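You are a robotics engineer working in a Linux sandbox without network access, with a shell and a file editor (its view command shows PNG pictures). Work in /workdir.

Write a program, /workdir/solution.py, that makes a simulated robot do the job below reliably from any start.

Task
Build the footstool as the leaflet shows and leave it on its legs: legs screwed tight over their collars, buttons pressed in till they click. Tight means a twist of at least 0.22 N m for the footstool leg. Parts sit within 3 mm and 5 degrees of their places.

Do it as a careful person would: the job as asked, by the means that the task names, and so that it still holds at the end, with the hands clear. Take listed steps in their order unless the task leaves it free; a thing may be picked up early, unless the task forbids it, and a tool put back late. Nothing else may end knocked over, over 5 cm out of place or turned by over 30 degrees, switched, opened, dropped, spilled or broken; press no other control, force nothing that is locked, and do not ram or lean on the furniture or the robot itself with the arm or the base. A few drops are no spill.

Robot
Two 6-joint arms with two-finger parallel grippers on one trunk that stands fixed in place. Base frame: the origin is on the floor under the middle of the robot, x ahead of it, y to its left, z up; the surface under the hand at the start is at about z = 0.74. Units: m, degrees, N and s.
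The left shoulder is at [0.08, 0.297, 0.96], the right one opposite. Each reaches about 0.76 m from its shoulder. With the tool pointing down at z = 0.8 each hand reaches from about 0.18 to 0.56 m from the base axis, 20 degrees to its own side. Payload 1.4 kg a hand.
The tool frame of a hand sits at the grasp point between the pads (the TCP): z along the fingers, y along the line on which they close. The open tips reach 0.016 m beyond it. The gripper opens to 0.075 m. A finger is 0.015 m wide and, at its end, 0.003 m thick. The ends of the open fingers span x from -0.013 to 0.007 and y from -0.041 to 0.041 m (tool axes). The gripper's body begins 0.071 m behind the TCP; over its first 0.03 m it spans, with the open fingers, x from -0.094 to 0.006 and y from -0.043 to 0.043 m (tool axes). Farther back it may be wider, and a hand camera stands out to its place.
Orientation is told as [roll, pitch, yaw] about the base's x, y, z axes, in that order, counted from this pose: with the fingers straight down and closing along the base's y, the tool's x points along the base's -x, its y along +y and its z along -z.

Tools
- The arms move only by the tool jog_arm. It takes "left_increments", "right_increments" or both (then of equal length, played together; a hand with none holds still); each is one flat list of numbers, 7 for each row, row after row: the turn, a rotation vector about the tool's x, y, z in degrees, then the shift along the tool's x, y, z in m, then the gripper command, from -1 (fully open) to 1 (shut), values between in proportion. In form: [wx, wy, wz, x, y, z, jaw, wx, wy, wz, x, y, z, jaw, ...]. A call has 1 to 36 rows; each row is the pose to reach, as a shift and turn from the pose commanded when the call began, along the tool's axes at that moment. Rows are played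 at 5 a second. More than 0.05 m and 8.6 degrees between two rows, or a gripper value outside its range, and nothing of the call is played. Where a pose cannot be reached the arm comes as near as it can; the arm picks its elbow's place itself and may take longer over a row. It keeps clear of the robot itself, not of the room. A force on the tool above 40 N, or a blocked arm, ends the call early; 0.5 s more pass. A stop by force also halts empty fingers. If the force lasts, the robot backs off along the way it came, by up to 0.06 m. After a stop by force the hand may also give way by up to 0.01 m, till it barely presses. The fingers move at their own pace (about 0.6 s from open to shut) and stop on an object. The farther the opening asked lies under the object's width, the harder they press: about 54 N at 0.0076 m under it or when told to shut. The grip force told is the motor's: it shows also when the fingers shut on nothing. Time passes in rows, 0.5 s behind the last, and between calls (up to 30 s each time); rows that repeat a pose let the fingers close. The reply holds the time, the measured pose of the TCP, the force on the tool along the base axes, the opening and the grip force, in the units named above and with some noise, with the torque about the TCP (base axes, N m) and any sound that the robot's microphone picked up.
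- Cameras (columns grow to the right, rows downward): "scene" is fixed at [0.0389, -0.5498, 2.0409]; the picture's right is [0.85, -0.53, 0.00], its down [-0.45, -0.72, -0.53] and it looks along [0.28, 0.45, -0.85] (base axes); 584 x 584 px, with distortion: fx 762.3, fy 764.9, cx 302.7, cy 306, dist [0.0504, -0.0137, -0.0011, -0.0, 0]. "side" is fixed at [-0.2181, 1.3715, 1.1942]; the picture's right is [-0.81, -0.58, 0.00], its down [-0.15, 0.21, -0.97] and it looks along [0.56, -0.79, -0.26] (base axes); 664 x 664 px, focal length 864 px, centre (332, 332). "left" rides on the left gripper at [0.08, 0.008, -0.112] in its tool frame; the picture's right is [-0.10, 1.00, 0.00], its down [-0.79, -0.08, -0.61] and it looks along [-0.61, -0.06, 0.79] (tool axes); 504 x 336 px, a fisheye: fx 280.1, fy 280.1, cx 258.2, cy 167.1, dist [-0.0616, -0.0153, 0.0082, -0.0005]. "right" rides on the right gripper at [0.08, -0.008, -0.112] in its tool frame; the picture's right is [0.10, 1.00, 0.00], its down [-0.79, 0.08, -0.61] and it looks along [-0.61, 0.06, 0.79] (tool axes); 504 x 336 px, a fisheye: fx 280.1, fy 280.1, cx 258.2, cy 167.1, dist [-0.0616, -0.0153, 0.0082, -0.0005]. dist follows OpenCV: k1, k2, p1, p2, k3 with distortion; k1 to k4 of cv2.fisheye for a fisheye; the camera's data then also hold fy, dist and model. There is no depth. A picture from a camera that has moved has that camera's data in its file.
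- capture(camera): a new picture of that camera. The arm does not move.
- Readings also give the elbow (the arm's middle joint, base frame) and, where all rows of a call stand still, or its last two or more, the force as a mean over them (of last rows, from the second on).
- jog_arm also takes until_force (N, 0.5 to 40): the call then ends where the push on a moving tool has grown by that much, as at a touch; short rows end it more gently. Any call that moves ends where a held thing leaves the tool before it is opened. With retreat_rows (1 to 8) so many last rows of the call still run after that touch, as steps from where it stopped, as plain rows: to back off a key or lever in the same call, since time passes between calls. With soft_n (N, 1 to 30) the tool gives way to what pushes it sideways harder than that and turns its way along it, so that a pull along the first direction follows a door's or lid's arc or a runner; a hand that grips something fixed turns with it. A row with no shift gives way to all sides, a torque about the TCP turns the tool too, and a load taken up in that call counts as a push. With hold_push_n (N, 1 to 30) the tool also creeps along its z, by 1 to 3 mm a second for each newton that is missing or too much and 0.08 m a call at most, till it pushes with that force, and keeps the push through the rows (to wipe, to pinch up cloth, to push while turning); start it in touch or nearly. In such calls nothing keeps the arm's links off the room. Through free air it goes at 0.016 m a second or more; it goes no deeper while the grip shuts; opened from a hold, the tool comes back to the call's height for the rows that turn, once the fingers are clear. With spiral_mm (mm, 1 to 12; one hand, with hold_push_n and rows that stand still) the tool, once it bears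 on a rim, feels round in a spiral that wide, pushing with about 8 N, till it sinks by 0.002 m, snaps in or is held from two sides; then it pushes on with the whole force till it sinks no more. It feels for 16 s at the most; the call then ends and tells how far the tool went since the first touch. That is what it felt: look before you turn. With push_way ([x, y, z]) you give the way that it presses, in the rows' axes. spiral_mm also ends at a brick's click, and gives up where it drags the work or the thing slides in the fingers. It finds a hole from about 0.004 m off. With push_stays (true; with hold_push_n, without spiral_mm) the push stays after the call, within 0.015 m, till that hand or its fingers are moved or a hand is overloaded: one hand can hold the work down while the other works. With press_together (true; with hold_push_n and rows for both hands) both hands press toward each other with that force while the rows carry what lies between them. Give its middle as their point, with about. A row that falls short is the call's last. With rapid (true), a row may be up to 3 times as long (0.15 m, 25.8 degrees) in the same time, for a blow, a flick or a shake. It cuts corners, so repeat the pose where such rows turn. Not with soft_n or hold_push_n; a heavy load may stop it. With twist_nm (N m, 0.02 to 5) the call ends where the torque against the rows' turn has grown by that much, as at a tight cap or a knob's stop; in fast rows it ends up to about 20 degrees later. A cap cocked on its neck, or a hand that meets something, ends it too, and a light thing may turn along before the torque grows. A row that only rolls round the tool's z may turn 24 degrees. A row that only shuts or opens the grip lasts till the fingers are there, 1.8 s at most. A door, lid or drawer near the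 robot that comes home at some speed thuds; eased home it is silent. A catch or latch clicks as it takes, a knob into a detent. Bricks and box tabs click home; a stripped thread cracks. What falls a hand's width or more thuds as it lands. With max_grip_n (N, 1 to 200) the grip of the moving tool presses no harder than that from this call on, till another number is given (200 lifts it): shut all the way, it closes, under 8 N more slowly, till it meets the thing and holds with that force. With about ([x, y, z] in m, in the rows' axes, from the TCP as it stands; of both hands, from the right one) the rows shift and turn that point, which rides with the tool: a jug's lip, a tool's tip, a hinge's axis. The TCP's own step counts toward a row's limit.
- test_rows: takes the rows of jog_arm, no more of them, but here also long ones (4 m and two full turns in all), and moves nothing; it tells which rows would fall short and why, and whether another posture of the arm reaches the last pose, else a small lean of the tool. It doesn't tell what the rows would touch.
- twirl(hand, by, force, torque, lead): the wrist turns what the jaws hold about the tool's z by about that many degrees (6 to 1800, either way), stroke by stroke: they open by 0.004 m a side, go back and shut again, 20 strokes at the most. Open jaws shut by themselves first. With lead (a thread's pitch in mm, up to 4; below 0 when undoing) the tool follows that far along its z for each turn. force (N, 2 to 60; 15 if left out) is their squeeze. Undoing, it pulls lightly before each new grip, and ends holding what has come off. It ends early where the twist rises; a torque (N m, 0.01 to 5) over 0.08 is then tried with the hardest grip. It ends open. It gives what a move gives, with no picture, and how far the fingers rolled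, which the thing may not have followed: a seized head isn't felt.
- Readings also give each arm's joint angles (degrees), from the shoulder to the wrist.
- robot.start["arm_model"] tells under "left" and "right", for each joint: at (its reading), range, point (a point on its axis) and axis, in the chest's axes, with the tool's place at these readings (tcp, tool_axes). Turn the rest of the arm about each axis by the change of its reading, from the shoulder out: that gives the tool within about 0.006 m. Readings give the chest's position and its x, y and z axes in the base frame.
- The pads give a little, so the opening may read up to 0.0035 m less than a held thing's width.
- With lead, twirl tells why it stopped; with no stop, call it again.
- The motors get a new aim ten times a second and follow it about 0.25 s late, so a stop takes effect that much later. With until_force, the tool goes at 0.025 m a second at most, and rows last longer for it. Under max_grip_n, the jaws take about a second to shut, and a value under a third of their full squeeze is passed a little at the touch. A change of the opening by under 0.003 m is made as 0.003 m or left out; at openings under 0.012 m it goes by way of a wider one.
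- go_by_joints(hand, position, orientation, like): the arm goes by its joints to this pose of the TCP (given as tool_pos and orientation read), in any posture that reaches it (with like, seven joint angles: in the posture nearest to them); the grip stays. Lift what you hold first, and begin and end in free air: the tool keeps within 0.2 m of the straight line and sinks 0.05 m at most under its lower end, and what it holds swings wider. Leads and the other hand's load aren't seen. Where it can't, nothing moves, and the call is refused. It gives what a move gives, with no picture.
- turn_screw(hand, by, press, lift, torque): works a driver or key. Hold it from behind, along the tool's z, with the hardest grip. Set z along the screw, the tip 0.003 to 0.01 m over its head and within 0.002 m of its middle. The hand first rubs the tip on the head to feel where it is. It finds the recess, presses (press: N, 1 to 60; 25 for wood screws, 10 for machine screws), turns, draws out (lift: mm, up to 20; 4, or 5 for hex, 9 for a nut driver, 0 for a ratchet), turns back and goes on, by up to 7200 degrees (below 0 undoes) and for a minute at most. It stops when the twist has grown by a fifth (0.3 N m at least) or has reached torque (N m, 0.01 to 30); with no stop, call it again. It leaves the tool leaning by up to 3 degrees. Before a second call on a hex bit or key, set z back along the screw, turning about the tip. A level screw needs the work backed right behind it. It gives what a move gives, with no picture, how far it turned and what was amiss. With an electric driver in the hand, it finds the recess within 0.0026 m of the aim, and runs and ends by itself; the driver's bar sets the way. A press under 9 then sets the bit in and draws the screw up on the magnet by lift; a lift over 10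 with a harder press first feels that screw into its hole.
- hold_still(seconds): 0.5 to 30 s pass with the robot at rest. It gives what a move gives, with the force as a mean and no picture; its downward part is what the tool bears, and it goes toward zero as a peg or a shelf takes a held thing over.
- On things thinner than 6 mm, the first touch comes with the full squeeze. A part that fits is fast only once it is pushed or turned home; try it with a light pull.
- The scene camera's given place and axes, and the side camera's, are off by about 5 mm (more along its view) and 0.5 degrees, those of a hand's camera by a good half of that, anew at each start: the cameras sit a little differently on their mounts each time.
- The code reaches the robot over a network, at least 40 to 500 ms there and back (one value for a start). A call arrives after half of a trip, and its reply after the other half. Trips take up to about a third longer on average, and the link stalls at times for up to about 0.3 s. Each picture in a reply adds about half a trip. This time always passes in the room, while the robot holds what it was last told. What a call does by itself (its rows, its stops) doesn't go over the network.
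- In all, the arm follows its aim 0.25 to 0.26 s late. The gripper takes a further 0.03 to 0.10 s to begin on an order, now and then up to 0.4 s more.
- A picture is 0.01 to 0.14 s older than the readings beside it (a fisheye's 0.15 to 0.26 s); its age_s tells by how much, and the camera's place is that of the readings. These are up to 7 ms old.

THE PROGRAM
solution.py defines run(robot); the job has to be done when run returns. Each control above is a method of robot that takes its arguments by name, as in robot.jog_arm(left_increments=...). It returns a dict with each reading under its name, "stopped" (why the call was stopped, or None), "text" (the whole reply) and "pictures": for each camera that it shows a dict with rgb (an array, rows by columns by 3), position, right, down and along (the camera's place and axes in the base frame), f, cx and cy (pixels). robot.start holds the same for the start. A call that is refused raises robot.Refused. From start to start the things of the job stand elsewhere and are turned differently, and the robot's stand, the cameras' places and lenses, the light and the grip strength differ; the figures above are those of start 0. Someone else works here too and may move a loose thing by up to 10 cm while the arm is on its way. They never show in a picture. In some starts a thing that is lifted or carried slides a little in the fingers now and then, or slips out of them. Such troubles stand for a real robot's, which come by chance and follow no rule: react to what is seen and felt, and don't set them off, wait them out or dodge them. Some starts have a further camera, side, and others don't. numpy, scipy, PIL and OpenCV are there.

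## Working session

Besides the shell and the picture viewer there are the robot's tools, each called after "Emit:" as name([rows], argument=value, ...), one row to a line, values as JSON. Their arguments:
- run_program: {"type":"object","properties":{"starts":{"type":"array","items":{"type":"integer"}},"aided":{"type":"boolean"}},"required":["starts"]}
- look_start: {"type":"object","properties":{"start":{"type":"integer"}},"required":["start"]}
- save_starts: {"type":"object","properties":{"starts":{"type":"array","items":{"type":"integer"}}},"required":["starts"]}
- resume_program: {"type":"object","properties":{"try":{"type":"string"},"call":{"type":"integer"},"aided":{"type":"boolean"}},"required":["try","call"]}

Start 0 reads:
time: 0.0
left_tool_pos: [0.3, 0.2596, 1.0022]
left_orientation: [0.4, -0.4, -0.1]
left_contact_force: [-0.7, -0.2, -0.4]
left_ft_torque: [-0.03, 0.01, 0.01]
left_grip_width: 0.0751
left_grip_force: 0.1
left_joint angles: [8.4, 3.0, 0.0, 96.4, 80.2, 90.5, 8.3]
left_elbow: [0.0931, 0.2951, 1.2242]
right_tool_pos: [0.3045, -0.3844, 0.9587]
right_orientation: [-0.3, 1.1, -0.5]
right_contact_force: [0.5, -0.1, -0.2]
right_ft_torque: [0.04, -0.01, -0.03]
right_grip_width: 0.0751
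right_grip_force: 0.0
right_joint angles: [-16.0, 7.3, 0.0, 101.8, 71.8, 90.6, -15.5]
right_elbow: [0.1109, -0.3148, 1.222]
chest position: [0.0001, -0.0, 0.9601]
chest axes: [[1.0, -0.0004, 0.0], [0.0004, 1.0, 0.0], [0.0, 0.0, 1.0]]
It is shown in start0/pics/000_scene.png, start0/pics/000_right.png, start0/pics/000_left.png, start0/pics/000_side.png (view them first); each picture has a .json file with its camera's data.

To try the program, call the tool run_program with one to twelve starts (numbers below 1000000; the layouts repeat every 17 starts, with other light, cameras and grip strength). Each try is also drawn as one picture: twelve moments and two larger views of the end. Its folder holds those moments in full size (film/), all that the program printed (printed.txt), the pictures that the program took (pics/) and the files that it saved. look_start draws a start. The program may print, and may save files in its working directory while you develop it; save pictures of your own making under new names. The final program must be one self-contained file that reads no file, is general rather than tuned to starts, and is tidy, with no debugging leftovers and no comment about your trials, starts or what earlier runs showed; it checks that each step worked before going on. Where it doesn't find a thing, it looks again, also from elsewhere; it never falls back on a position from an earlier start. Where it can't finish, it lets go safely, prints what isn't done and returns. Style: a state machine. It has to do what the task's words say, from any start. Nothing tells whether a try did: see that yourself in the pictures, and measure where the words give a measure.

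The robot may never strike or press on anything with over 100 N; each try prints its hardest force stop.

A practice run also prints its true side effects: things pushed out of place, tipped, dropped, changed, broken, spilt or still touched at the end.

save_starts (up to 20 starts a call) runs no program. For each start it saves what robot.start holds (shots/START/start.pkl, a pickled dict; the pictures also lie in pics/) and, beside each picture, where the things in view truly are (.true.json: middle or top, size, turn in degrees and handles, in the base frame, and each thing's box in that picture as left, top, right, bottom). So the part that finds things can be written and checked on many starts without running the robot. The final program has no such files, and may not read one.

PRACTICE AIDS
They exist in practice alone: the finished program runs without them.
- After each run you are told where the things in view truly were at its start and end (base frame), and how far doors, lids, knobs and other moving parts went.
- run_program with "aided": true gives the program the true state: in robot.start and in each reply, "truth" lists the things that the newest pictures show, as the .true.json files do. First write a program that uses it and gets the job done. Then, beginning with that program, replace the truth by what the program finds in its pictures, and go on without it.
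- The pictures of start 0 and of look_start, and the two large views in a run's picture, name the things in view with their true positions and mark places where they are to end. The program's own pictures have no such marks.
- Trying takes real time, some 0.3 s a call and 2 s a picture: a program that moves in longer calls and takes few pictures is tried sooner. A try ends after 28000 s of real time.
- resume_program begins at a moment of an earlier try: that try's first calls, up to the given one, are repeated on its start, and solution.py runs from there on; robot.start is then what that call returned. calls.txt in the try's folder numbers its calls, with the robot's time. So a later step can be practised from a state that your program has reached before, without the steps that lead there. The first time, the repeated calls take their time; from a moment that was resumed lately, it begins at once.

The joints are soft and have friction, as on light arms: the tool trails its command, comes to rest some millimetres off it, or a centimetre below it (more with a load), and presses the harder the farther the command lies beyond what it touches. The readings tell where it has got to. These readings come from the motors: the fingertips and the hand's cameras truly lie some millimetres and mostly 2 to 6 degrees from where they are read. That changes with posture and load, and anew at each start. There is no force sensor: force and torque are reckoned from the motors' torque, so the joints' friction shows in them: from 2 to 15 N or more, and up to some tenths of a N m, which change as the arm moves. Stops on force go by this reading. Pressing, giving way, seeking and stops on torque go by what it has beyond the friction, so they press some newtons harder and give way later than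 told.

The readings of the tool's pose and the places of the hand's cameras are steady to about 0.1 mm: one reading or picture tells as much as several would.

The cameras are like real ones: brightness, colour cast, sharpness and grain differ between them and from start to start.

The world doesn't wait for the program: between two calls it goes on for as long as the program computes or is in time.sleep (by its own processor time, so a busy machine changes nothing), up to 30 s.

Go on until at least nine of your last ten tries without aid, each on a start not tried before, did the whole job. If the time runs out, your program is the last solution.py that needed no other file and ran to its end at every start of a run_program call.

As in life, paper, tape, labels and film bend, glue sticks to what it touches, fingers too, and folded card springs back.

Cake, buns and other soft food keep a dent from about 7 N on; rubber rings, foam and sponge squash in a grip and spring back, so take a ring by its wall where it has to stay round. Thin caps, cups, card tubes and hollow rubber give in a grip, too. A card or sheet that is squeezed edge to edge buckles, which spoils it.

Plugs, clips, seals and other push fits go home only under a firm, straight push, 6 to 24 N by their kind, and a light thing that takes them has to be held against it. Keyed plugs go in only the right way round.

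```bash
cd /workdir && ls -laR . | head -50 && for f in start0/pics/*.json; do echo $f; cat $f; echo; done; nproc; free -g; python3 -c "import cv2, scipy, numpy; print(cv2.__version__, scipy.__version__, numpy.__version__)"; pip list 2>/dev/null | head -80
```

```text
.:
total 16
drwxr-xr-x  4 agent agent 4096 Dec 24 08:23 .
drwxr-xr-x 22 root  root  4096 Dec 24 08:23 ..
drwxr-xr-x  2 agent agent 4096 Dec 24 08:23 pics
drwxr-xr-x  3 agent agent 4096 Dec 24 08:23 start0

./pics:
total 8
drwxr-xr-x 2 agent agent 4096 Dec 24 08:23 .
drwxr-xr-x 4 agent agent 4096 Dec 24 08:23 ..

./start0:
total 12
drwxr-xr-x 3 agent agent 4096 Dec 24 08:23 .
drwxr-xr-x 4 agent agent 4096 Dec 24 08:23 ..
drwxr-xr-x 2 agent agent 4096 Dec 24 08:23 pics

./start0/pics:
total 1716
drwxr-xr-x 2 agent agent   4096 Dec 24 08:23 .
drwxr-xr-x 3 agent agent   4096 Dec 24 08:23 ..
-rw-r--r-- 1 agent agent    276 Jan  1  1970 000_left.json
-rw-r--r-- 1 agent agent 239322 Jan  1  1970 000_left.png
-rw-r--r-- 1 agent agent    278 Jan  1  1970 000_right.json
-rw-r--r-- 1 agent agent 266070 Jan  1  1970 000_right.png
-rw-r--r-- 1 agent agent    276 Jan  1  1970 000_scene.json
-rw-r--r-- 1 agent agent 556320 Jan  1  1970 000_scene.png
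-rw-r--r-- 1 agent agent    199 Jan  1  1970 000_side.json
-rw-r--r-- 1 agent agent 667044 Jan  1  1970 000_side.png
start0/pics/000_left.json
{"position": [0.2192, 0.2663, 1.1127], "right": [0.0995, 0.995, 0.0101], "down": [0.7824, -0.0846, 0.6169], "along": [0.6148, -0.0534, -0.7869], "f": 280.1, "cx": 258.2, "cy": 167.1, "fy": 280.1, "dist": [-0.0616, -0.0153, 0.0082, -0.0005], "model": "fisheye", "age_s": 0.218}
start0/pics/000_right.json
{"position": [0.2262, -0.3903, 1.0723], "right": [-0.0883, 0.9961, -0.0014], "down": [0.7994, 0.0717, 0.5964], "along": [0.5943, 0.0516, -0.8026], "f": 280.1, "cx": 258.2, "cy": 167.1, "fy": 280.1, "dist": [-0.0616, -0.0153, 0.0082, -0.0005], "model": "fisheye", "age_s": 0.164}
start0/pics/000_scene.json
{"position": [0.0389, -0.5498, 2.0409], "right": [0.8493, -0.5278, 0.0], "down": [-0.4488, -0.7221, -0.5265], "along": [0.2779, 0.4472, -0.8502], "f": 762.3, "cx": 302.7, "cy": 306.0, "fy": 764.9, "dist": [0.0504, -0.0137, -0.0011, -0.0, 0], "model": "radial", "age_s": 0.109}
start0/pics/000_side.json
{"position": [-0.2181, 1.3715, 1.1942], "right": [-0.8129, -0.5824, 0.0], "down": [-0.1489, 0.2078, -0.9668], "along": [0.563, -0.7859, -0.2556], "f": 864.1, "cx": 332.0, "cy": 332.0, "age_s": 0.078}
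2
               total        used        free      shared  buff/cache   available
Mem:               3           0           3           0           0           3
Swap:              0           0           0
4.12.0 1.16.1 2.3.5
```

View /workdir/start0/pics/000_scene.png

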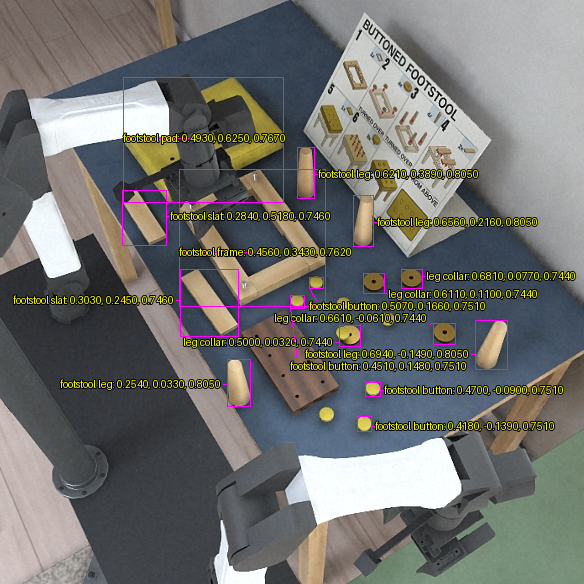

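View /workdir/start0/pics/000_right.png

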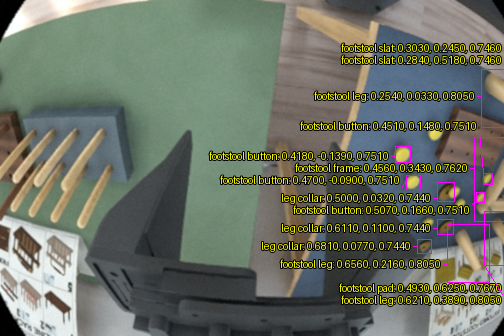

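View /workdir/start0/pics/000_left.png

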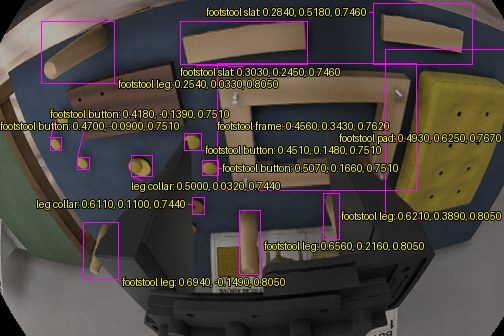

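View /workdir/start0/pics/000_side.png

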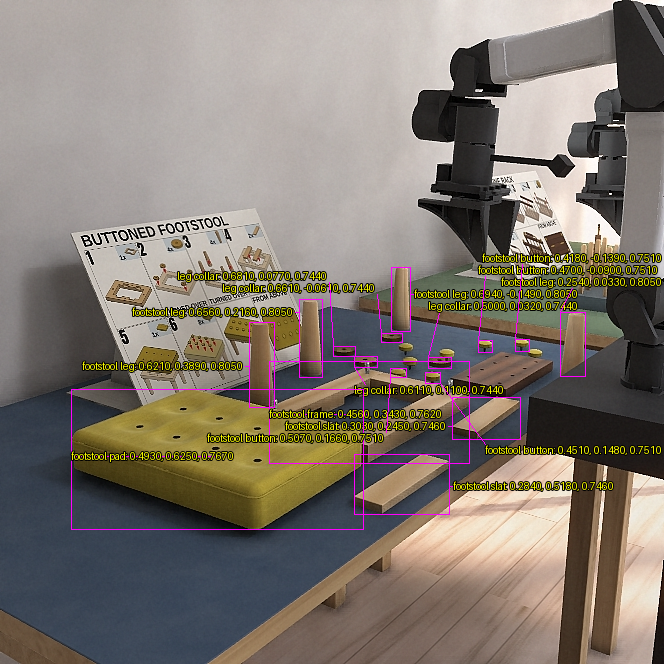

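Emit:
save_starts(starts=[0,1,2,3,4,5,6,7,8,9,10,11,12,13,14,15,16])

```text
shots/0: start.pkl, pics/000_scene.true.json, pics/000_right.true.json, pics/000_left.true.json, pics/000_side.true.json
shots/1: start.pkl, pics/000_scene.true.json, pics/000_right.true.json, pics/000_left.true.json, pics/000_side.true.json
shots/2: start.pkl, pics/000_scene.true.json, pics/000_right.true.json, pics/000_left.true.json, pics/000_side.true.json
shots/3: start.pkl, pics/000_scene.true.json, pics/000_right.true.json, pics/000_left.true.json, pics/000_side.true.json
shots/4: start.pkl, pics/000_scene.true.json, pics/000_right.true.json, pics/000_left.true.json, pics/000_side.true.json
shots/5: start.pkl, pics/000_scene.true.json, pics/000_right.true.json, pics/000_left.true.json, pics/000_side.true.json
shots/6: start.pkl, pics/000_scene.true.json, pics/000_right.true.json, pics/000_left.true.json, pics/000_side.true.json
shots/7: start.pkl, pics/000_scene.true.json, pics/000_right.true.json, pics/000_left.true.json, pics/000_side.true.json
shots/8: start.pkl, pics/000_scene.true.json, pics/000_right.true.json, pics/000_left.true.json, pics/000_side.true.json
shots/9: start.pkl, pics/000_scene.true.json, pics/000_right.true.json, pics/000_left.true.json, pics/000_side.true.json
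shots/10: start.pkl, pics/000_scene.true.json, pics/000_right.true.json, pics/000_left.true.json, pics/000_side.true.json
shots/11: start.pkl, pics/000_scene.true.json, pics/000_right.true.json, pics/000_left.true.json, pics/000_side.true.json
shots/12: start.pkl, pics/000_scene.true.json, pics/000_right.true.json, pics/000_left.true.json, pics/000_side.true.json
shots/13: start.pkl, pics/000_scene.true.json, pics/000_right.true.json, pics/000_left.true.json, pics/000_side.true.json
shots/14: start.pkl, pics/000_scene.true.json, pics/000_right.true.json, pics/000_left.true.json, pics/000_side.true.json
shots/15: start.pkl, pics/000_scene.true.json, pics/000_right.true.json, pics/000_left.true.json, pics/000_side.true.json
shots/16: start.pkl, pics/000_scene.true.json, pics/000_right.true.json, pics/000_left.true.json, pics/000_side.true.json
```

```bash
cd /workdir && ls shots/0 shots/0/pics; cat shots/0/pics/000_scene.true.json; echo; python3 -c "
import pickle
s=pickle.load(open('shots/0/start.pkl','rb'))
for k,v in s.items():
    if k=='pictures':
        for c,p in v.items(): print(c,{a:(b if a!='rgb' else b.shape) for a,b in p.items()})
    else: print(k,':',v)
"
```

```text
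shots/0:
pics
start.pkl

shots/0/pics:
000_left.json
000_left.png
000_left.true.json
000_right.json
000_right.png
000_right.true.json
000_scene.json
000_scene.png
000_scene.true.json
000_side.json
000_side.png
000_side.true.json
{"time_s": 0.0, "things": [{"name": "footstool frame", "centre": [0.456, 0.343, 0.762], "size": [0.28, 0.2, 0.045], "yaw": -91.0, "tilt": 0, "foot_top_z": [0.74, 0.785], "box": [179, 169, 325, 306]}, {"name": "leg collar", "centre": [0.611, 0.11, 0.744], "size": [0.042, 0.042, 0.008], "yaw": -1.0, "tilt": 0, "foot_top_z": [0.74, 0.748], "box": [363, 273, 384, 293]}, {"name": "leg collar", "centre": [0.661, -0.061, 0.744], "size": [0.042, 0.042, 0.008], "yaw": 50.0, "tilt": 0, "foot_top_z": [0.74, 0.748], "box": [433, 323, 455, 344]}, {"name": "leg collar", "centre": [0.5, 0.032, 0.744], "size": [0.042, 0.042, 0.008], "yaw": -95.0, "tilt": 0, "foot_top_z": [0.74, 0.748], "box": [339, 325, 360, 346]}, {"name": "leg collar", "centre": [0.681, 0.077, 0.744], "size": [0.042, 0.042, 0.008], "yaw": 32.0, "tilt": 0, "foot_top_z": [0.74, 0.748], "box": [401, 269, 422, 288]}, {"name": "footstool slat", "centre": [0.284, 0.518, 0.746], "size": [0.04, 0.16, 0.012], "yaw": 0.0, "tilt": 0, "foot_top_z": [0.74, 0.751], "box": [122, 190, 166, 245]}, {"name": "footstool slat", "centre": [0.303, 0.245, 0.746], "size": [0.04, 0.16, 0.012], "yaw": -178.0, "tilt": 0, "foot_top_z": [0.74, 0.751], "box": [180, 269, 238, 336]}, {"name": "footstool pad", "centre": [0.493, 0.625, 0.767], "size": [0.3, 0.22, 0.055], "yaw": 2.0, "tilt": 0, "foot_top_z": [0.74, 0.795], "box": [123, 77, 283, 202]}, {"name": "footstool leg", "centre": [0.621, 0.389, 0.805], "size": [0.038, 0.038, 0.13], "yaw": 129.0, "tilt": 0, "foot_top_z": [0.74, 0.87], "box": [297, 147, 314, 198]}, {"name":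 "footstool leg", "centre": [0.694, -0.149, 0.805], "size": [0.038, 0.038, 0.13], "yaw": -124.0, "tilt": 0, "foot_top_z": [0.74, 0.87], "box": [475, 320, 507, 369]}, {"name": "footstool leg", "centre": [0.254, 0.033, 0.805], "size": [0.038, 0.038, 0.13], "yaw": 136.0, "tilt": 0, "foot_top_z": [0.74, 0.87], "box": [227, 359, 250, 406]}, {"name": "footstool leg", "centre": [0.656, 0.216, 0.805], "size": [0.038, 0.038, 0.13], "yaw": -62.0, "tilt": 0, "foot_top_z": [0.74, 0.87], "box": [353, 195, 373, 246]}, {"name": "footstool button", "centre": [0.47, -0.09, 0.751], "size": [0.026, 0.026, 0.022], "yaw": 74.0, "tilt": 0, "foot_top_z": [0.74, 0.762], "box": [365, 382, 380, 396]}, {"name": "footstool button", "centre": [0.418, -0.139, 0.751], "size": [0.026, 0.026, 0.022], "yaw": 122.0, "tilt": 0, "foot_top_z": [0.74, 0.762], "box": [357, 416, 371, 431]}, {"name": "footstool button", "centre": [0.507, 0.166, 0.751], "size": [0.026, 0.026, 0.022], "yaw": -121.0, "tilt": 0, "foot_top_z": [0.74, 0.762], "box": [309, 277, 323, 288]}, {"name": "footstool button", "centre": [0.451, 0.148, 0.751], "size": [0.026, 0.026, 0.022], "yaw": 149.0, "tilt": 0, "foot_top_z": [0.74, 0.762], "box": [290, 295, 304, 308]}]}
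stopped : None
text : time: 0.0
left_tool_pos: [0.3, 0.2596, 1.0022]
left_orientation: [0.4, -0.4, -0.1]
left_contact_force: [-0.7, -0.2, -0.4]
left_ft_torque: [-0.03, 0.01, 0.01]
left_grip_width: 0.0751
left_grip_force: 0.1
left_joint angles: [8.4, 3.0, 0.0, 96.4, 80.2, 90.5, 8.3]
left_elbow: [0.0931, 0.2951, 1.2242]
right_tool_pos: [0.3045, -0.3844, 0.9587]
right_orientation: [-0.3, 1.1, -0.5]
right_contact_force: [0.5, -0.1, -0.2]
right_ft_torque: [0.04, -0.01, -0.03]
right_grip_width: 0.0751
right_grip_force: 0.0
right_joint angles: [-16.0, 7.3, 0.0, 101.8, 71.8, 90.6, -15.5]
right_elbow: [0.1109, -0.3148, 1.222]
chest position: [0.0001, -0.0, 0.9601]
chest axes: [[1.0, -0.0004, 0.0], [0.0004, 1.0, 0.0], [0.0, 0.0, 1.0]]
time : 0.0
left_tool_pos : [0.3, 0.2596, 1.0022]
left_orientation : [0.4, -0.4, -0.1]
left_contact_force : [-0.7, -0.2, -0.4]
left_ft_torque : [-0.03, 0.01, 0.01]
left_grip_width : 0.0751
left_grip_force : 0.1
left_joint angles : [8.4, 3.0, 0.0, 96.4, 80.2, 90.5, 8.3]
left_elbow : [0.0931, 0.2951, 1.2242]
right_tool_pos : [0.3045, -0.3844, 0.9587]
right_orientation : [-0.3, 1.1, -0.5]
right_contact_force : [0.5, -0.1, -0.2]
right_ft_torque : [0.04, -0.01, -0.03]
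right_grip_width : 0.0751
right_grip_force : 0.0
right_joint angles : [-16.0, 7.3, 0.0, 101.8, 71.8, 90.6, -15.5]
right_elbow : [0.1109, -0.3148, 1.222]
chest position : [0.0001, -0.0, 0.9601]
chest axes : [[1.0, -0.0004, 0.0], [0.0004, 1.0, 0.0], [0.0, 0.0, 1.0]]
scene {'position': array([ 0.0389, -0.5498,  2.0409]), 'right': array([ 0.8493, -0.5278,  0.    ]), 'down': array([-0.4488, -0.7221, -0.5265]), 'along': array([ 0.2779,  0.4472, -0.8502]), 'f': 762.3, 'cx': 302.7, 'cy': 306.0, 'fy': 764.9, 'dist': array([ 0.0504, -0.0137, -0.0011, -0.    ,  0.    ]), 'model': 'radial', 'age_s': 0.109, 'rgb': (584, 584, 3)}
right {'position': array([ 0.2262, -0.3903,  1.0723]), 'right': array([-0.0883,  0.9961, -0.0014]), 'down': array([0.7994, 0.0717, 0.5964]), 'along': array([ 0.5943,  0.0516, -0.8026]), 'f': 280.1, 'cx': 258.2, 'cy': 167.1, 'fy': 280.1, 'dist': array([-0.0616, -0.0153,  0.0082, -0.0005]), 'model': 'fisheye', 'age_s': 0.164, 'rgb': (336, 504, 3)}
left {'position': array([0.2192, 0.2663, 1.1127]), 'right': array([0.0995, 0.995 , 0.0101]), 'down': array([ 0.7824, -0.0846,  0.6169]), 'along': array([ 0.6148, -0.0534, -0.7869]), 'f': 280.1, 'cx': 258.2, 'cy': 167.1, 'fy': 280.1, 'dist': array([-0.0616, -0.0153,  0.0082, -0.0005]), 'model': 'fisheye', 'age_s': 0.218, 'rgb': (336, 504, 3)}
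side {'position': array([-0.2181,  1.3715,  1.1942]), 'right': array([-0.8129, -0.5824,  0.    ]), 'down': array([-0.1489,  0.2078, -0.9668]), 'along': array([ 0.563 , -0.7859, -0.2556]), 'f': 864.1, 'cx': 332.0, 'cy': 332.0, 'age_s': 0.078, 'rgb': (664, 664, 3)}
arm_model : {'left': {'at': [8.37, 2.98, 0.0, 96.43, 80.21, 90.51, 8.27], 'range': [[-148.0, 173.0], [-88.0, 118.0], [0.0, 0.0], [2.0, 175.0], [-88.0, 88.0], [2.0, 178.0], [-118.0, 118.0]], 'point': [[0.06, 0.3, -0.0409], [0.0798, 0.2971, 0.0], [0.0798, 0.2971, 0.0], [0.0934, 0.2951, 0.2636], [0.3422, 0.2585, 0.2828], [0.3818, 0.2527, 0.209], [0.343, 0.2587, 0.1735]], 'axis': [[0.0, 0.0, -1.0], [0.1456, 0.9894, 0.0], [0.0, 0.0, 0.0], [0.1456, 0.9894, 0.0], [0.1456, 0.9894, 0.0], [0.9893, -0.1456, 0.0066], [-0.0079, -0.0078, 0.9999]], 'slides': [False, False, False, False, False, False, False], 'tcp': [0.3, 0.2598, 0.0421], 'tool_axes': [[-1.0, 0.0018, -0.0078], [0.0017, 1.0, 0.0078], [0.0079, 0.0078, -0.9999]]}, 'right': {'at': [-16.03, 7.28, 0.0, 101.84, 71.85, 90.58, -15.5], 'range': [[-148.0, 173.0], [-88.0, 118.0], [0.0, 0.0], [2.0, 175.0], [-88.0, 88.0], [2.0, 178.0], [-118.0, 118.0]], 'point': [[0.06, -0.3, -0.0409], [0.0792, -0.3055, 0.0], [0.0792, -0.3055, 0.0], [0.1114, -0.3147, 0.2619], [0.3528, -0.3841, 0.2383], [0.3895, -0.3947, 0.1636], [0.3509, -0.3839, 0.129]], 'axis': [[0.0, 0.0, 1.0], [0.2761, 0.9611, 0.0], [0.0, 0.0, 0.0], [0.2761, 0.9611, 0.0], [0.2761, 0.9611, 0.0], [-0.961, 0.2761, 0.0169], [-0.0191, -0.005, -0.9998]], 'slides': [False, False, False, False, False, False, False], 'tcp': [0.3044, -0.3842, -0.0011], 'tool_axes': [[-0.9998, 0.0092, 0.019], [0.0091, 0.9999, -0.0052], [-0.0191, -0.005, -0.9998]]}}
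```

```bash
cd /workdir && mkdir -p dev view && cat > dev/mont.py <<'E'
import pickle, numpy as np, cv2, sys
def load(i): return pickle.load(open(f'/workdir/shots/{i}/start.pkl','rb'))
if __name__=='__main__':
    for g,ids in enumerate([range(0,6),range(6,12),range(12,17)]):
        ims=[]
        for i in ids:
            s=load(i); im=s['pictures']['scene']['rgb'][:,:,::-1].copy()
            print(i,im.shape,s['pictures']['scene']['position'],s['pictures']['scene']['f'],{k:v['rgb'].shape for k,v in s['pictures'].items()}, s['left_tool_pos'], s['right_tool_pos'], s['chest position'])
            im=cv2.resize(im,(584,584)); cv2.putText(im,str(i),(5,25),0,1,(0,0,255),2); ims.append(im)
        while len(ims)<6: ims.append(ims[0]*0)
        cv2.imwrite(f'view/m{g}.png',np.vstack([np.hstack(ims[:3]),np.hstack(ims[3:])]))
E
python3 dev/mont.py
```

```text
0 (584, 584, 3) [ 0.0389 -0.5498  2.0409] 762.3 {'scene': (584, 584, 3), 'right': (336, 504, 3), 'left': (336, 504, 3), 'side': (664, 664, 3)} [0.3, 0.2596, 1.0022] [0.3045, -0.3844, 0.9587] [0.0001, -0.0, 0.9601]
1 (584, 584, 3) [ 0.7178 -0.1897  2.2018] 728.8 {'scene': (584, 584, 3), 'right': (336, 504, 3), 'left': (336, 504, 3), 'side': (664, 664, 3)} [0.302, 0.1451, 1.016] [0.3479, -0.1845, 0.9632] [-0.0, -0.0001, 0.96]
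2 (584, 584, 3) [-0.0299 -0.3056  1.8383] 752.1 {'scene': (584, 584, 3), 'right': (336, 504, 3), 'left': (336, 504, 3), 'side': (664, 664, 3)} [0.272, 0.1924, 1.0181] [0.29, -0.4196, 0.9596] [0.0001, -0.0, 0.9599]
3 (584, 584, 3) [ 0.7341 -0.5896  1.6866] 416.0 {'scene': (584, 584, 3), 'right': (336, 504, 3), 'left': (336, 504, 3), 'side': (664, 664, 3)} [0.273, 0.0155, 0.9639] [0.2941, -0.3165, 1.0073] [0.0001, 0.0001, 0.9599]
4 (584, 584, 3) [ 0.7311 -0.7081  1.4881] 619.8 {'scene': (584, 584, 3), 'right': (336, 504, 3), 'left': (336, 504, 3), 'side': (664, 664, 3)} [0.2628, 0.0649, 0.9637] [0.3427, -0.1931, 0.9621] [0.0001, 0.0001, 0.9599]
5 (584, 584, 3) [ 0.6343 -0.9294  1.8698] 803.9 {'scene': (584, 584, 3), 'right': (336, 504, 3), 'left': (336, 504, 3), 'side': (664, 664, 3)} [0.2682, 0.0563, 0.9634] [0.2295, -0.4908, 1.0272] [0.0001, 0.0001, 0.96]
6 (584, 584, 3) [ 0.7674 -0.6499  1.6539] 591.7 {'scene': (584, 584, 3), 'right': (336, 504, 3), 'left': (336, 504, 3), 'side': (664, 664, 3)} [0.2715, 0.0338, 0.9631] [0.2964, -0.2645, 0.961] [0.0001, 0.0001, 0.96]
7 (584, 584, 3) [0.1054 0.9808 1.5544] 580.5 {'scene': (584, 584, 3), 'right': (336, 504, 3), 'left': (336, 504, 3), 'side': (664, 664, 3)} [0.2489, 0.1079, 1.0169] [0.2637, -0.4578, 0.9599] [0.0001, 0.0002, 0.96]
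8 (584, 584, 3) [-0.0087 -0.8803  1.7835] 803.9 {'scene': (584, 584, 3), 'right': (336, 504, 3), 'left': (336, 504, 3), 'side': (664, 664, 3)} [0.266, 0.071, 1.0115] [0.317, -0.2355, 1.0278] [0.0, -0.0001, 0.96]
9 (584, 584, 3) [ 0.7377 -0.719   1.4864] 678.3 {'scene': (584, 584, 3), 'right': (336, 504, 3), 'left': (336, 504, 3), 'side': (664, 664, 3)} [0.3065, 0.1306, 0.9621] [0.2704, -0.4498, 0.9815] [-0.0001, 0.0, 0.96]
10 (584, 584, 3) [ 0.2176 -0.4915  1.8113] 642.3 {'scene': (584, 584, 3), 'right': (336, 504, 3), 'left': (336, 504, 3), 'side': (664, 664, 3)} [0.3496, 0.1832, 0.9633] [0.2614, -0.462, 0.9618] [-0.0, 0.0001, 0.9599]
11 (584, 584, 3) [ 0.7125 -0.9431  1.596 ] 803.9 {'scene': (584, 584, 3), 'right': (336, 504, 3), 'left': (336, 504, 3), 'side': (664, 664, 3)} [0.2829, 0.177, 0.996] [0.3055, -0.1309, 1.0112] [-0.0001, -0.0001, 0.9599]
12 (584, 584, 3) [ 0.1562 -0.5004  1.8002] 595.1 {'scene': (584, 584, 3), 'right': (336, 504, 3), 'left': (336, 504, 3), 'side': (664, 664, 3)} [0.2987, 0.149, 1.0095] [0.2634, -0.4626, 0.9607] [-0.0002, 0.0001, 0.9599]
13 (584, 584, 3) [0.1538 0.9856 1.4273] 678.2 {'scene': (584, 584, 3), 'right': (336, 504, 3), 'left': (336, 504, 3), 'side': (664, 664, 3)} [0.2648, 0.0604, 0.9886] [0.3224, -0.2273, 1.0056] [0.0, 0.0, 0.9599]
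14 (584, 584, 3) [ 0.7121 -0.6975  1.6378] 627.0 {'scene': (584, 584, 3), 'right': (336, 504, 3), 'left': (336, 504, 3), 'side': (664, 664, 3)} [0.2711, 0.0382, 0.9639] [0.313, -0.2394, 1.0033] [-0.0001, -0.0002, 0.9601]
15 (584, 584, 3) [0.2155 0.9197 1.5579] 616.9 {'scene': (584, 584, 3), 'right': (336, 504, 3), 'left': (336, 504, 3), 'side': (664, 664, 3)} [0.2686, 0.0561, 0.9638] [0.3304, -0.215, 0.9632] [-0.0001, 0.0001, 0.9601]
16 (584, 584, 3) [-0.1381  1.2126  1.7521] 700.6 {'scene': (584, 584, 3), 'right': (336, 504, 3), 'left': (336, 504, 3), 'side': (664, 664, 3)} [0.295, 0.1591, 1.0265] [0.277, -0.4359, 0.96] [0.0001, 0.0, 0.96]
```

View /workdir/view/m0.png

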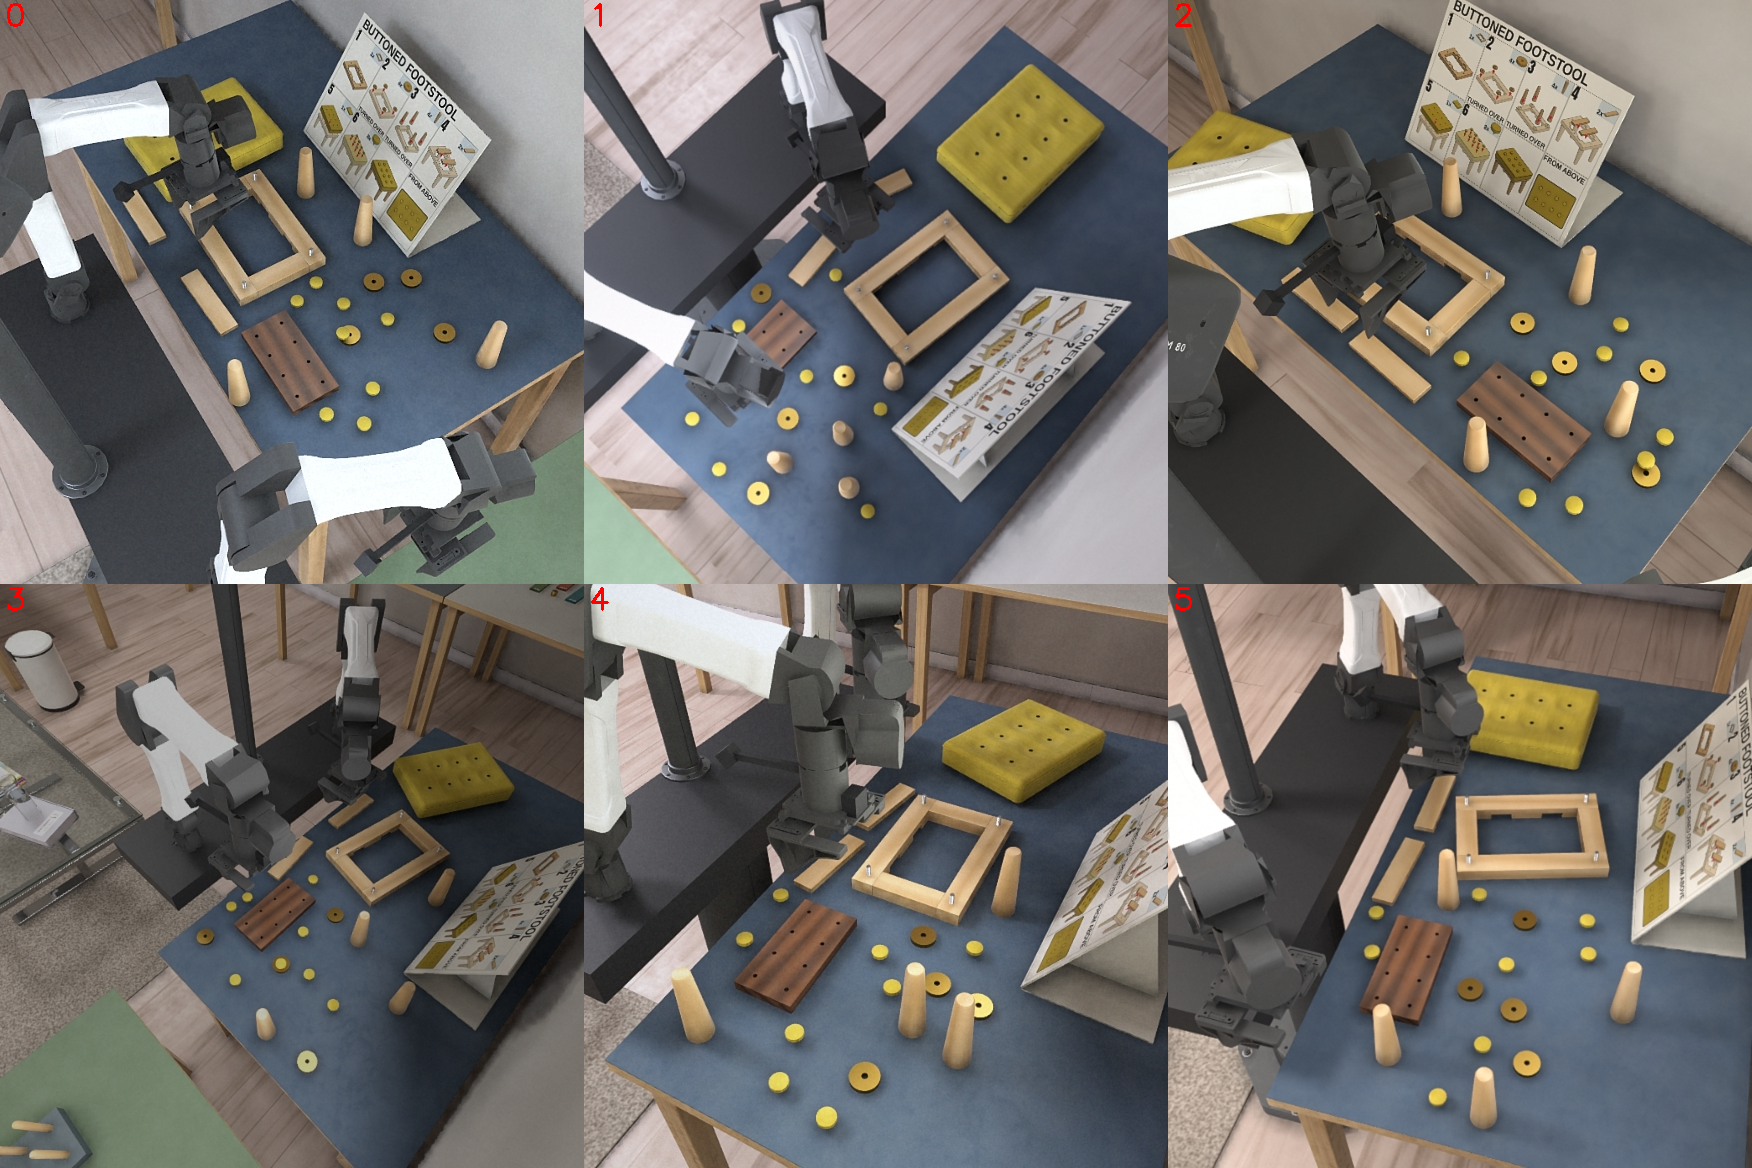

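View /workdir/view/m1.png

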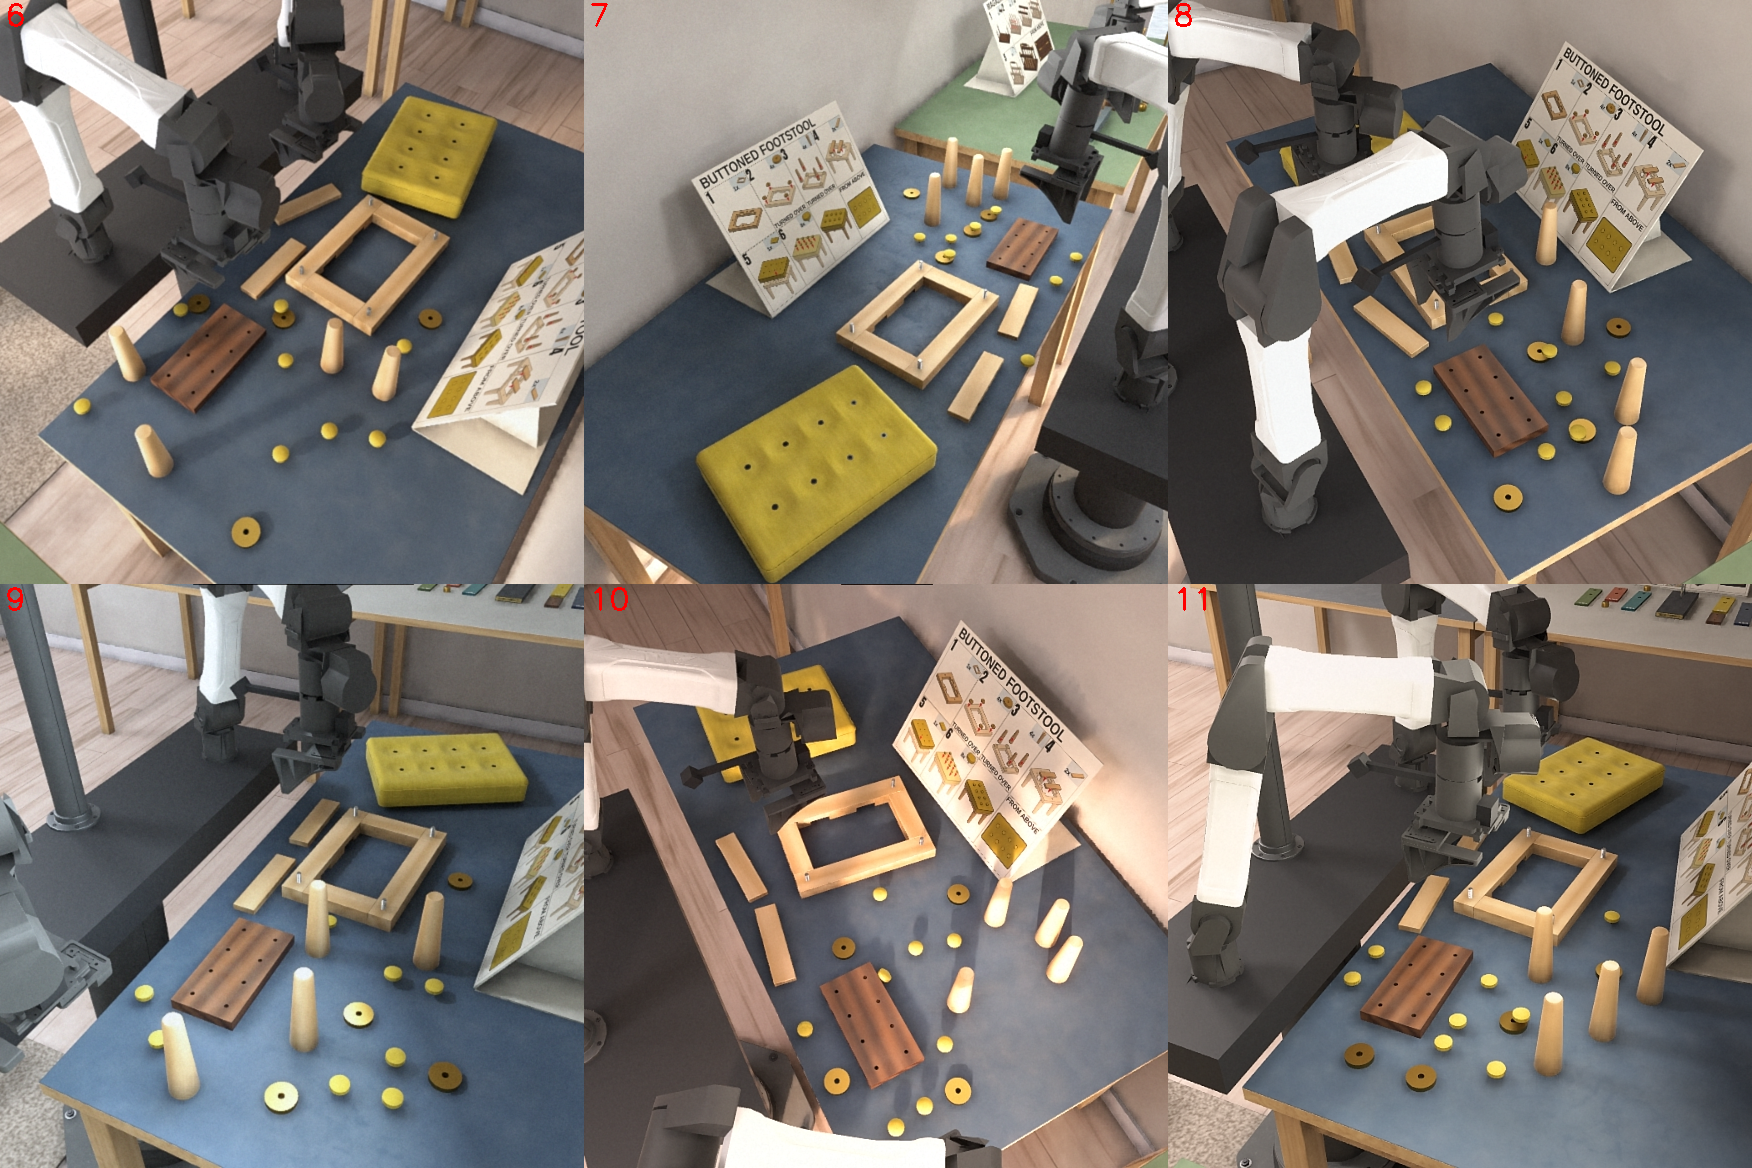

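View /workdir/view/m2.png

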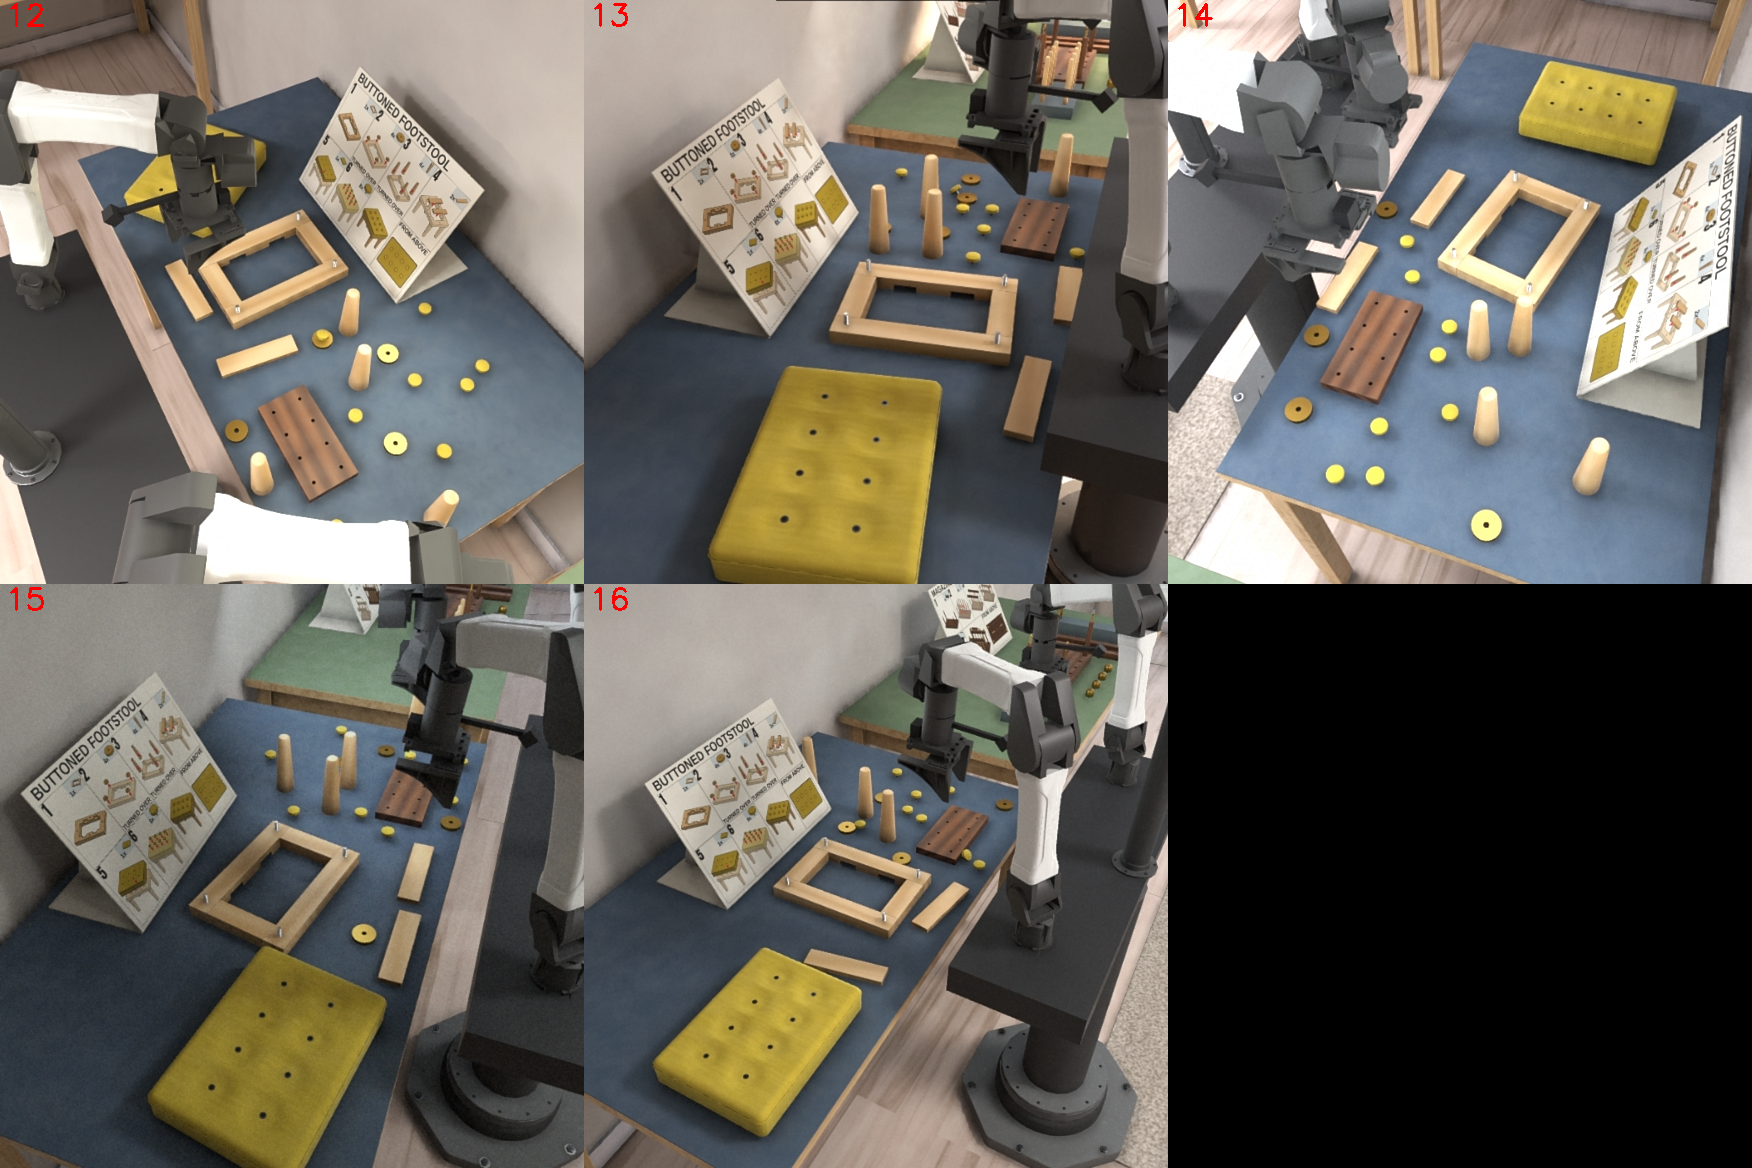

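```bash
cd /workdir && cat > dev/truth.py <<'E'
import json,glob,numpy as np
def things(i):
    out=[]
    for f in glob.glob(f'/workdir/shots/{i}/pics/*.true.json'):
        for t in json.load(open(f))['things']:
            if not any(o['name']==t['name'] and np.allclose(o['centre'],t['centre'],atol=1e-3) for o in out): out.append(t)
    return out
if __name__=='__main__':
    keys=set();names=set()
    for i in range(17):
        T=things(i)
        print('--',i)
        for n in sorted(set(t['name'] for t in T)):
            names.add(n)
            L=[t for t in T if t['name']==n]
            for t in L: keys|=set(t)
            if 'footstool' in n or 'collar' in n:
                print(' ',n.split()[-1],len(L),' '.join('(%d,%d%s%s%s)'%(t['centre'][0]*1e3,t['centre'][1]*1e3,(' y%d'%t['yaw']) if n.split()[-1] in('frame','pad','slat') else '',(' t%d'%t['tilt']) if t['tilt'] else '', (' z%.3f'%t['foot_top_z'][0]) if abs(t['foot_top_z'][0]-.74)>.0011 else '') for t in L))
    print(keys,names)
E
python3 dev/truth.py
python3 - <<'E'
import sys; sys.path.insert(0,'/workdir/dev')
from mont import *
ims=[]
for i in range(17):
    s=load(i); im=s['pictures']['side']['rgb'][:,:,::-1].copy(); im=cv2.resize(im,(332,332),interpolation=cv2.INTER_AREA);cv2.putText(im,str(i),(5,25),0,1,(0,0,255),2); ims.append(im)
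ims.append(ims[0]*0)
cv2.imwrite('/workdir/view/sides.png',np.vstack([np.hstack(ims[k*6:k*6+6]) for k in range(3)]))
E
```

```text
-- 0
  button 4 (470,-90) (418,-139) (507,166) (451,148)
  frame 1 (456,343 y-91)
  leg 4 (621,389) (694,-149) (254,33) (656,216)
  pad 1 (493,625 y2)
  slat 2 (284,518 y0) (303,245 y-178)
  collar 4 (611,110) (661,-61) (500,32) (681,77)
-- 1
  button 4 (316,107) (311,-299) (685,-197) (573,-37)
  frame 1 (472,217 y81)
  leg 4 (501,-241) (553,24) (552,-123) (628,-189)
  pad 1 (410,593 y-93)
  slat 2 (248,305 y159) (255,122 y4)
  collar 4 (449,-173) (473,-36) (506,-313) (226,-24)
-- 2
  button 4 (434,140) (543,-190) (488,-191 z0.748) (491,21)
  frame 1 (502,331 y-88)
  leg 4 (321,5) (674,387) (677,78) (514,-121)
  pad 1 (458,718 y108)
  slat 2 (358,414 y0) (347,225 y-1)
  collar 4 (562,114) (634,-108) (548,10) (478,-202)
-- 3
  button 4 (382,-447) (586,-333) (410,-247) (321,-115)
  frame 1 (413,92 y-102)
  leg 4 (594,69) (521,-163) (515,-474) (691,-228)
  pad 1 (382,450 y-121)
  slat 2 (230,155 y-4) (221,-99 y7)
  collar 4 (434,-151) (624,-458) (429,-343) (240,-422)
-- 4
  button 4 (484,-204) (399,-336) (232,-226) (436,-152)
  frame 1 (417,108 y-89)
  leg 4 (572,40) (610,-258) (273,-386) (535,-243)
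  pad 1 (451,505 y70)
  slat 2 (262,204 y170) (252,5 y-8)
  collar 4 (608,-170) (514,-345) (479,-82) (538,-161)
-- 5
  button 4 (479,-160) (438,-419) (395,-23) (594,-31)
  frame 1 (448,149 y17)
  leg 4 (343,-44) (681,-193) (509,-423) (340,-364)
  pad 1 (356,473 y-1)
  slat 2 (244,198 y0) (233,2 y-4)
  collar 4 (432,-216) (486,-50) (510,-236) (552,-324)
-- 6
  button 4 (573,-302) (532,-379) (643,-268) (437,-238)
  frame 1 (432,46 y-92)
  leg 4 (502,-189) (385,-501) (604,-180) (229,-404)
  pad 1 (387,375 y-79)
  slat 2 (235,105 y-22) (288,-76 y-2)
  collar 4 (598,-4) (376,-163) (225,-230) (560,-502)
-- 7
  button 4 (493,-109 z0.748) (240,227) (591,-14) (255,-122)
  frame 1 (465,224 y-96)
  leg 4 (602,-103) (503,-297) (642,-281) (551,-233)
  pad 1 (446,599 y-112)
  slat 2 (300,320 y0) (305,97 y5)
  collar 4 (512,14) (703,-186) (499,-113) (491,-193)
-- 8
  button 4 (440,-341) (329,-215) (521,-272) (518,-67)
  frame 1 (515,120 y-90)
  leg 4 (619,-160) (693,33) (596,-341) (505,-433)
  pad 1 (510,451 y0)
  slat 2 (353,243 y-9) (354,21 y14)
  collar 4 (547,-163) (515,-332) (350,-375) (699,-186)
-- 9
  button 4 (538,-19) (592,-160) (295,-267) (405,47)
  frame 1 (404,225 y-92)
  leg 4 (571,41) (360,-307) (409,-5) (467,-176)
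  pad 1 (432,586 y29)
  slat 2 (256,320 y1) (259,105 y0)
  collar 4 (566,254) (657,-154) (519,-106) (481,-272)
-- 10
  button 4 (506,-72) (429,-91 t47 z0.729) (266,-115) (326,-326)
  frame 1 (519,210 y173)
  leg 4 (524,-193) (673,-82) (711,-229) (734,-162)
  pad 1 (500,548 y-5)
  slat 2 (293,247 y2) (284,62 y170)
  collar 4 (392,-6) (638,-8) (443,-323) (276,-216)
-- 11
  button 4 (361,-163) (445,-121 z0.748) (172,-143) (175,-71)
  frame 1 (351,226 y-96)
  leg 4 (435,-3) (606,18) (560,-85) (507,-179)
  pad 1 (325,599 y69)
  slat 2 (177,320 y3) (183,94 y6)
  collar 4 (534,45) (257,-271) (434,-122) (355,-273)
-- 12
  button 4 (746,-194) (728,-29) (508,20 t15 z0.736) (473,-160)
  frame 1 (498,231 y-179)
  leg 4 (568,16) (495,-381) (520,-98) (264,-183)
  pad 1 (469,541 y36)
  slat 2 (318,265 y1) (373,48 y82)
  collar 4 (506,18) (604,-76) (510,-239) (267,-74)
-- 13
  button 4 (366,-240) (359,-52) (363,-155) (182,-126)
  frame 1 (392,124 y-172)
  leg 4 (439,-61) (539,-44) (485,-197) (252,-382)
  pad 1 (393,492 y-79)
  slat 2 (200,263 y0) (180,-2 y5)
  collar 4 (561,-112) (445,-133) (443,-377) (430,-287)
-- 14
  button 4 (480,-135) (337,23) (467,-416) (379,-53)
  frame 1 (537,109 y-102)
  leg 4 (603,-126) (598,-295) (539,-156) (760,-320)
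  pad 1 (598,501 y-2)
  slat 2 (349,160 y172) (264,-83 y-4)
  collar 4 (262,96) (306,-353) (641,-429) (268,-218)
-- 15
  button 4 (275,-203) (449,-98) (399,-345) (280,-359)
  frame 1 (538,157 y79)
  leg 4 (518,-103) (411,-424) (639,-146) (510,-203)
  pad 1 (408,501 y81)
  slat 2 (286,225 y1) (300,34 y1)
  collar 4 (352,219) (264,-138) (536,-288) (460,-362)
-- 16
  button 4 (267,31) (613,-224) (520,-154) (508,-83)
  frame 1 (480,225 y1)
  leg 4 (504,27) (598,-32) (798,-86) (508,-251)
  pad 1 (403,652 y90)
  slat 2 (373,435 y-79) (286,188 y-9)
  collar 4 (607,43) (435,86) (593,-112) (310,-234)
{'name', 'size', 'centre', 'box', 'yaw', 'foot_top_z', 'tilt'} {'leg collar', 'footstool frame', 'footstool slat', 'footstool pad', 'footstool leg', 'footstool button'}
```

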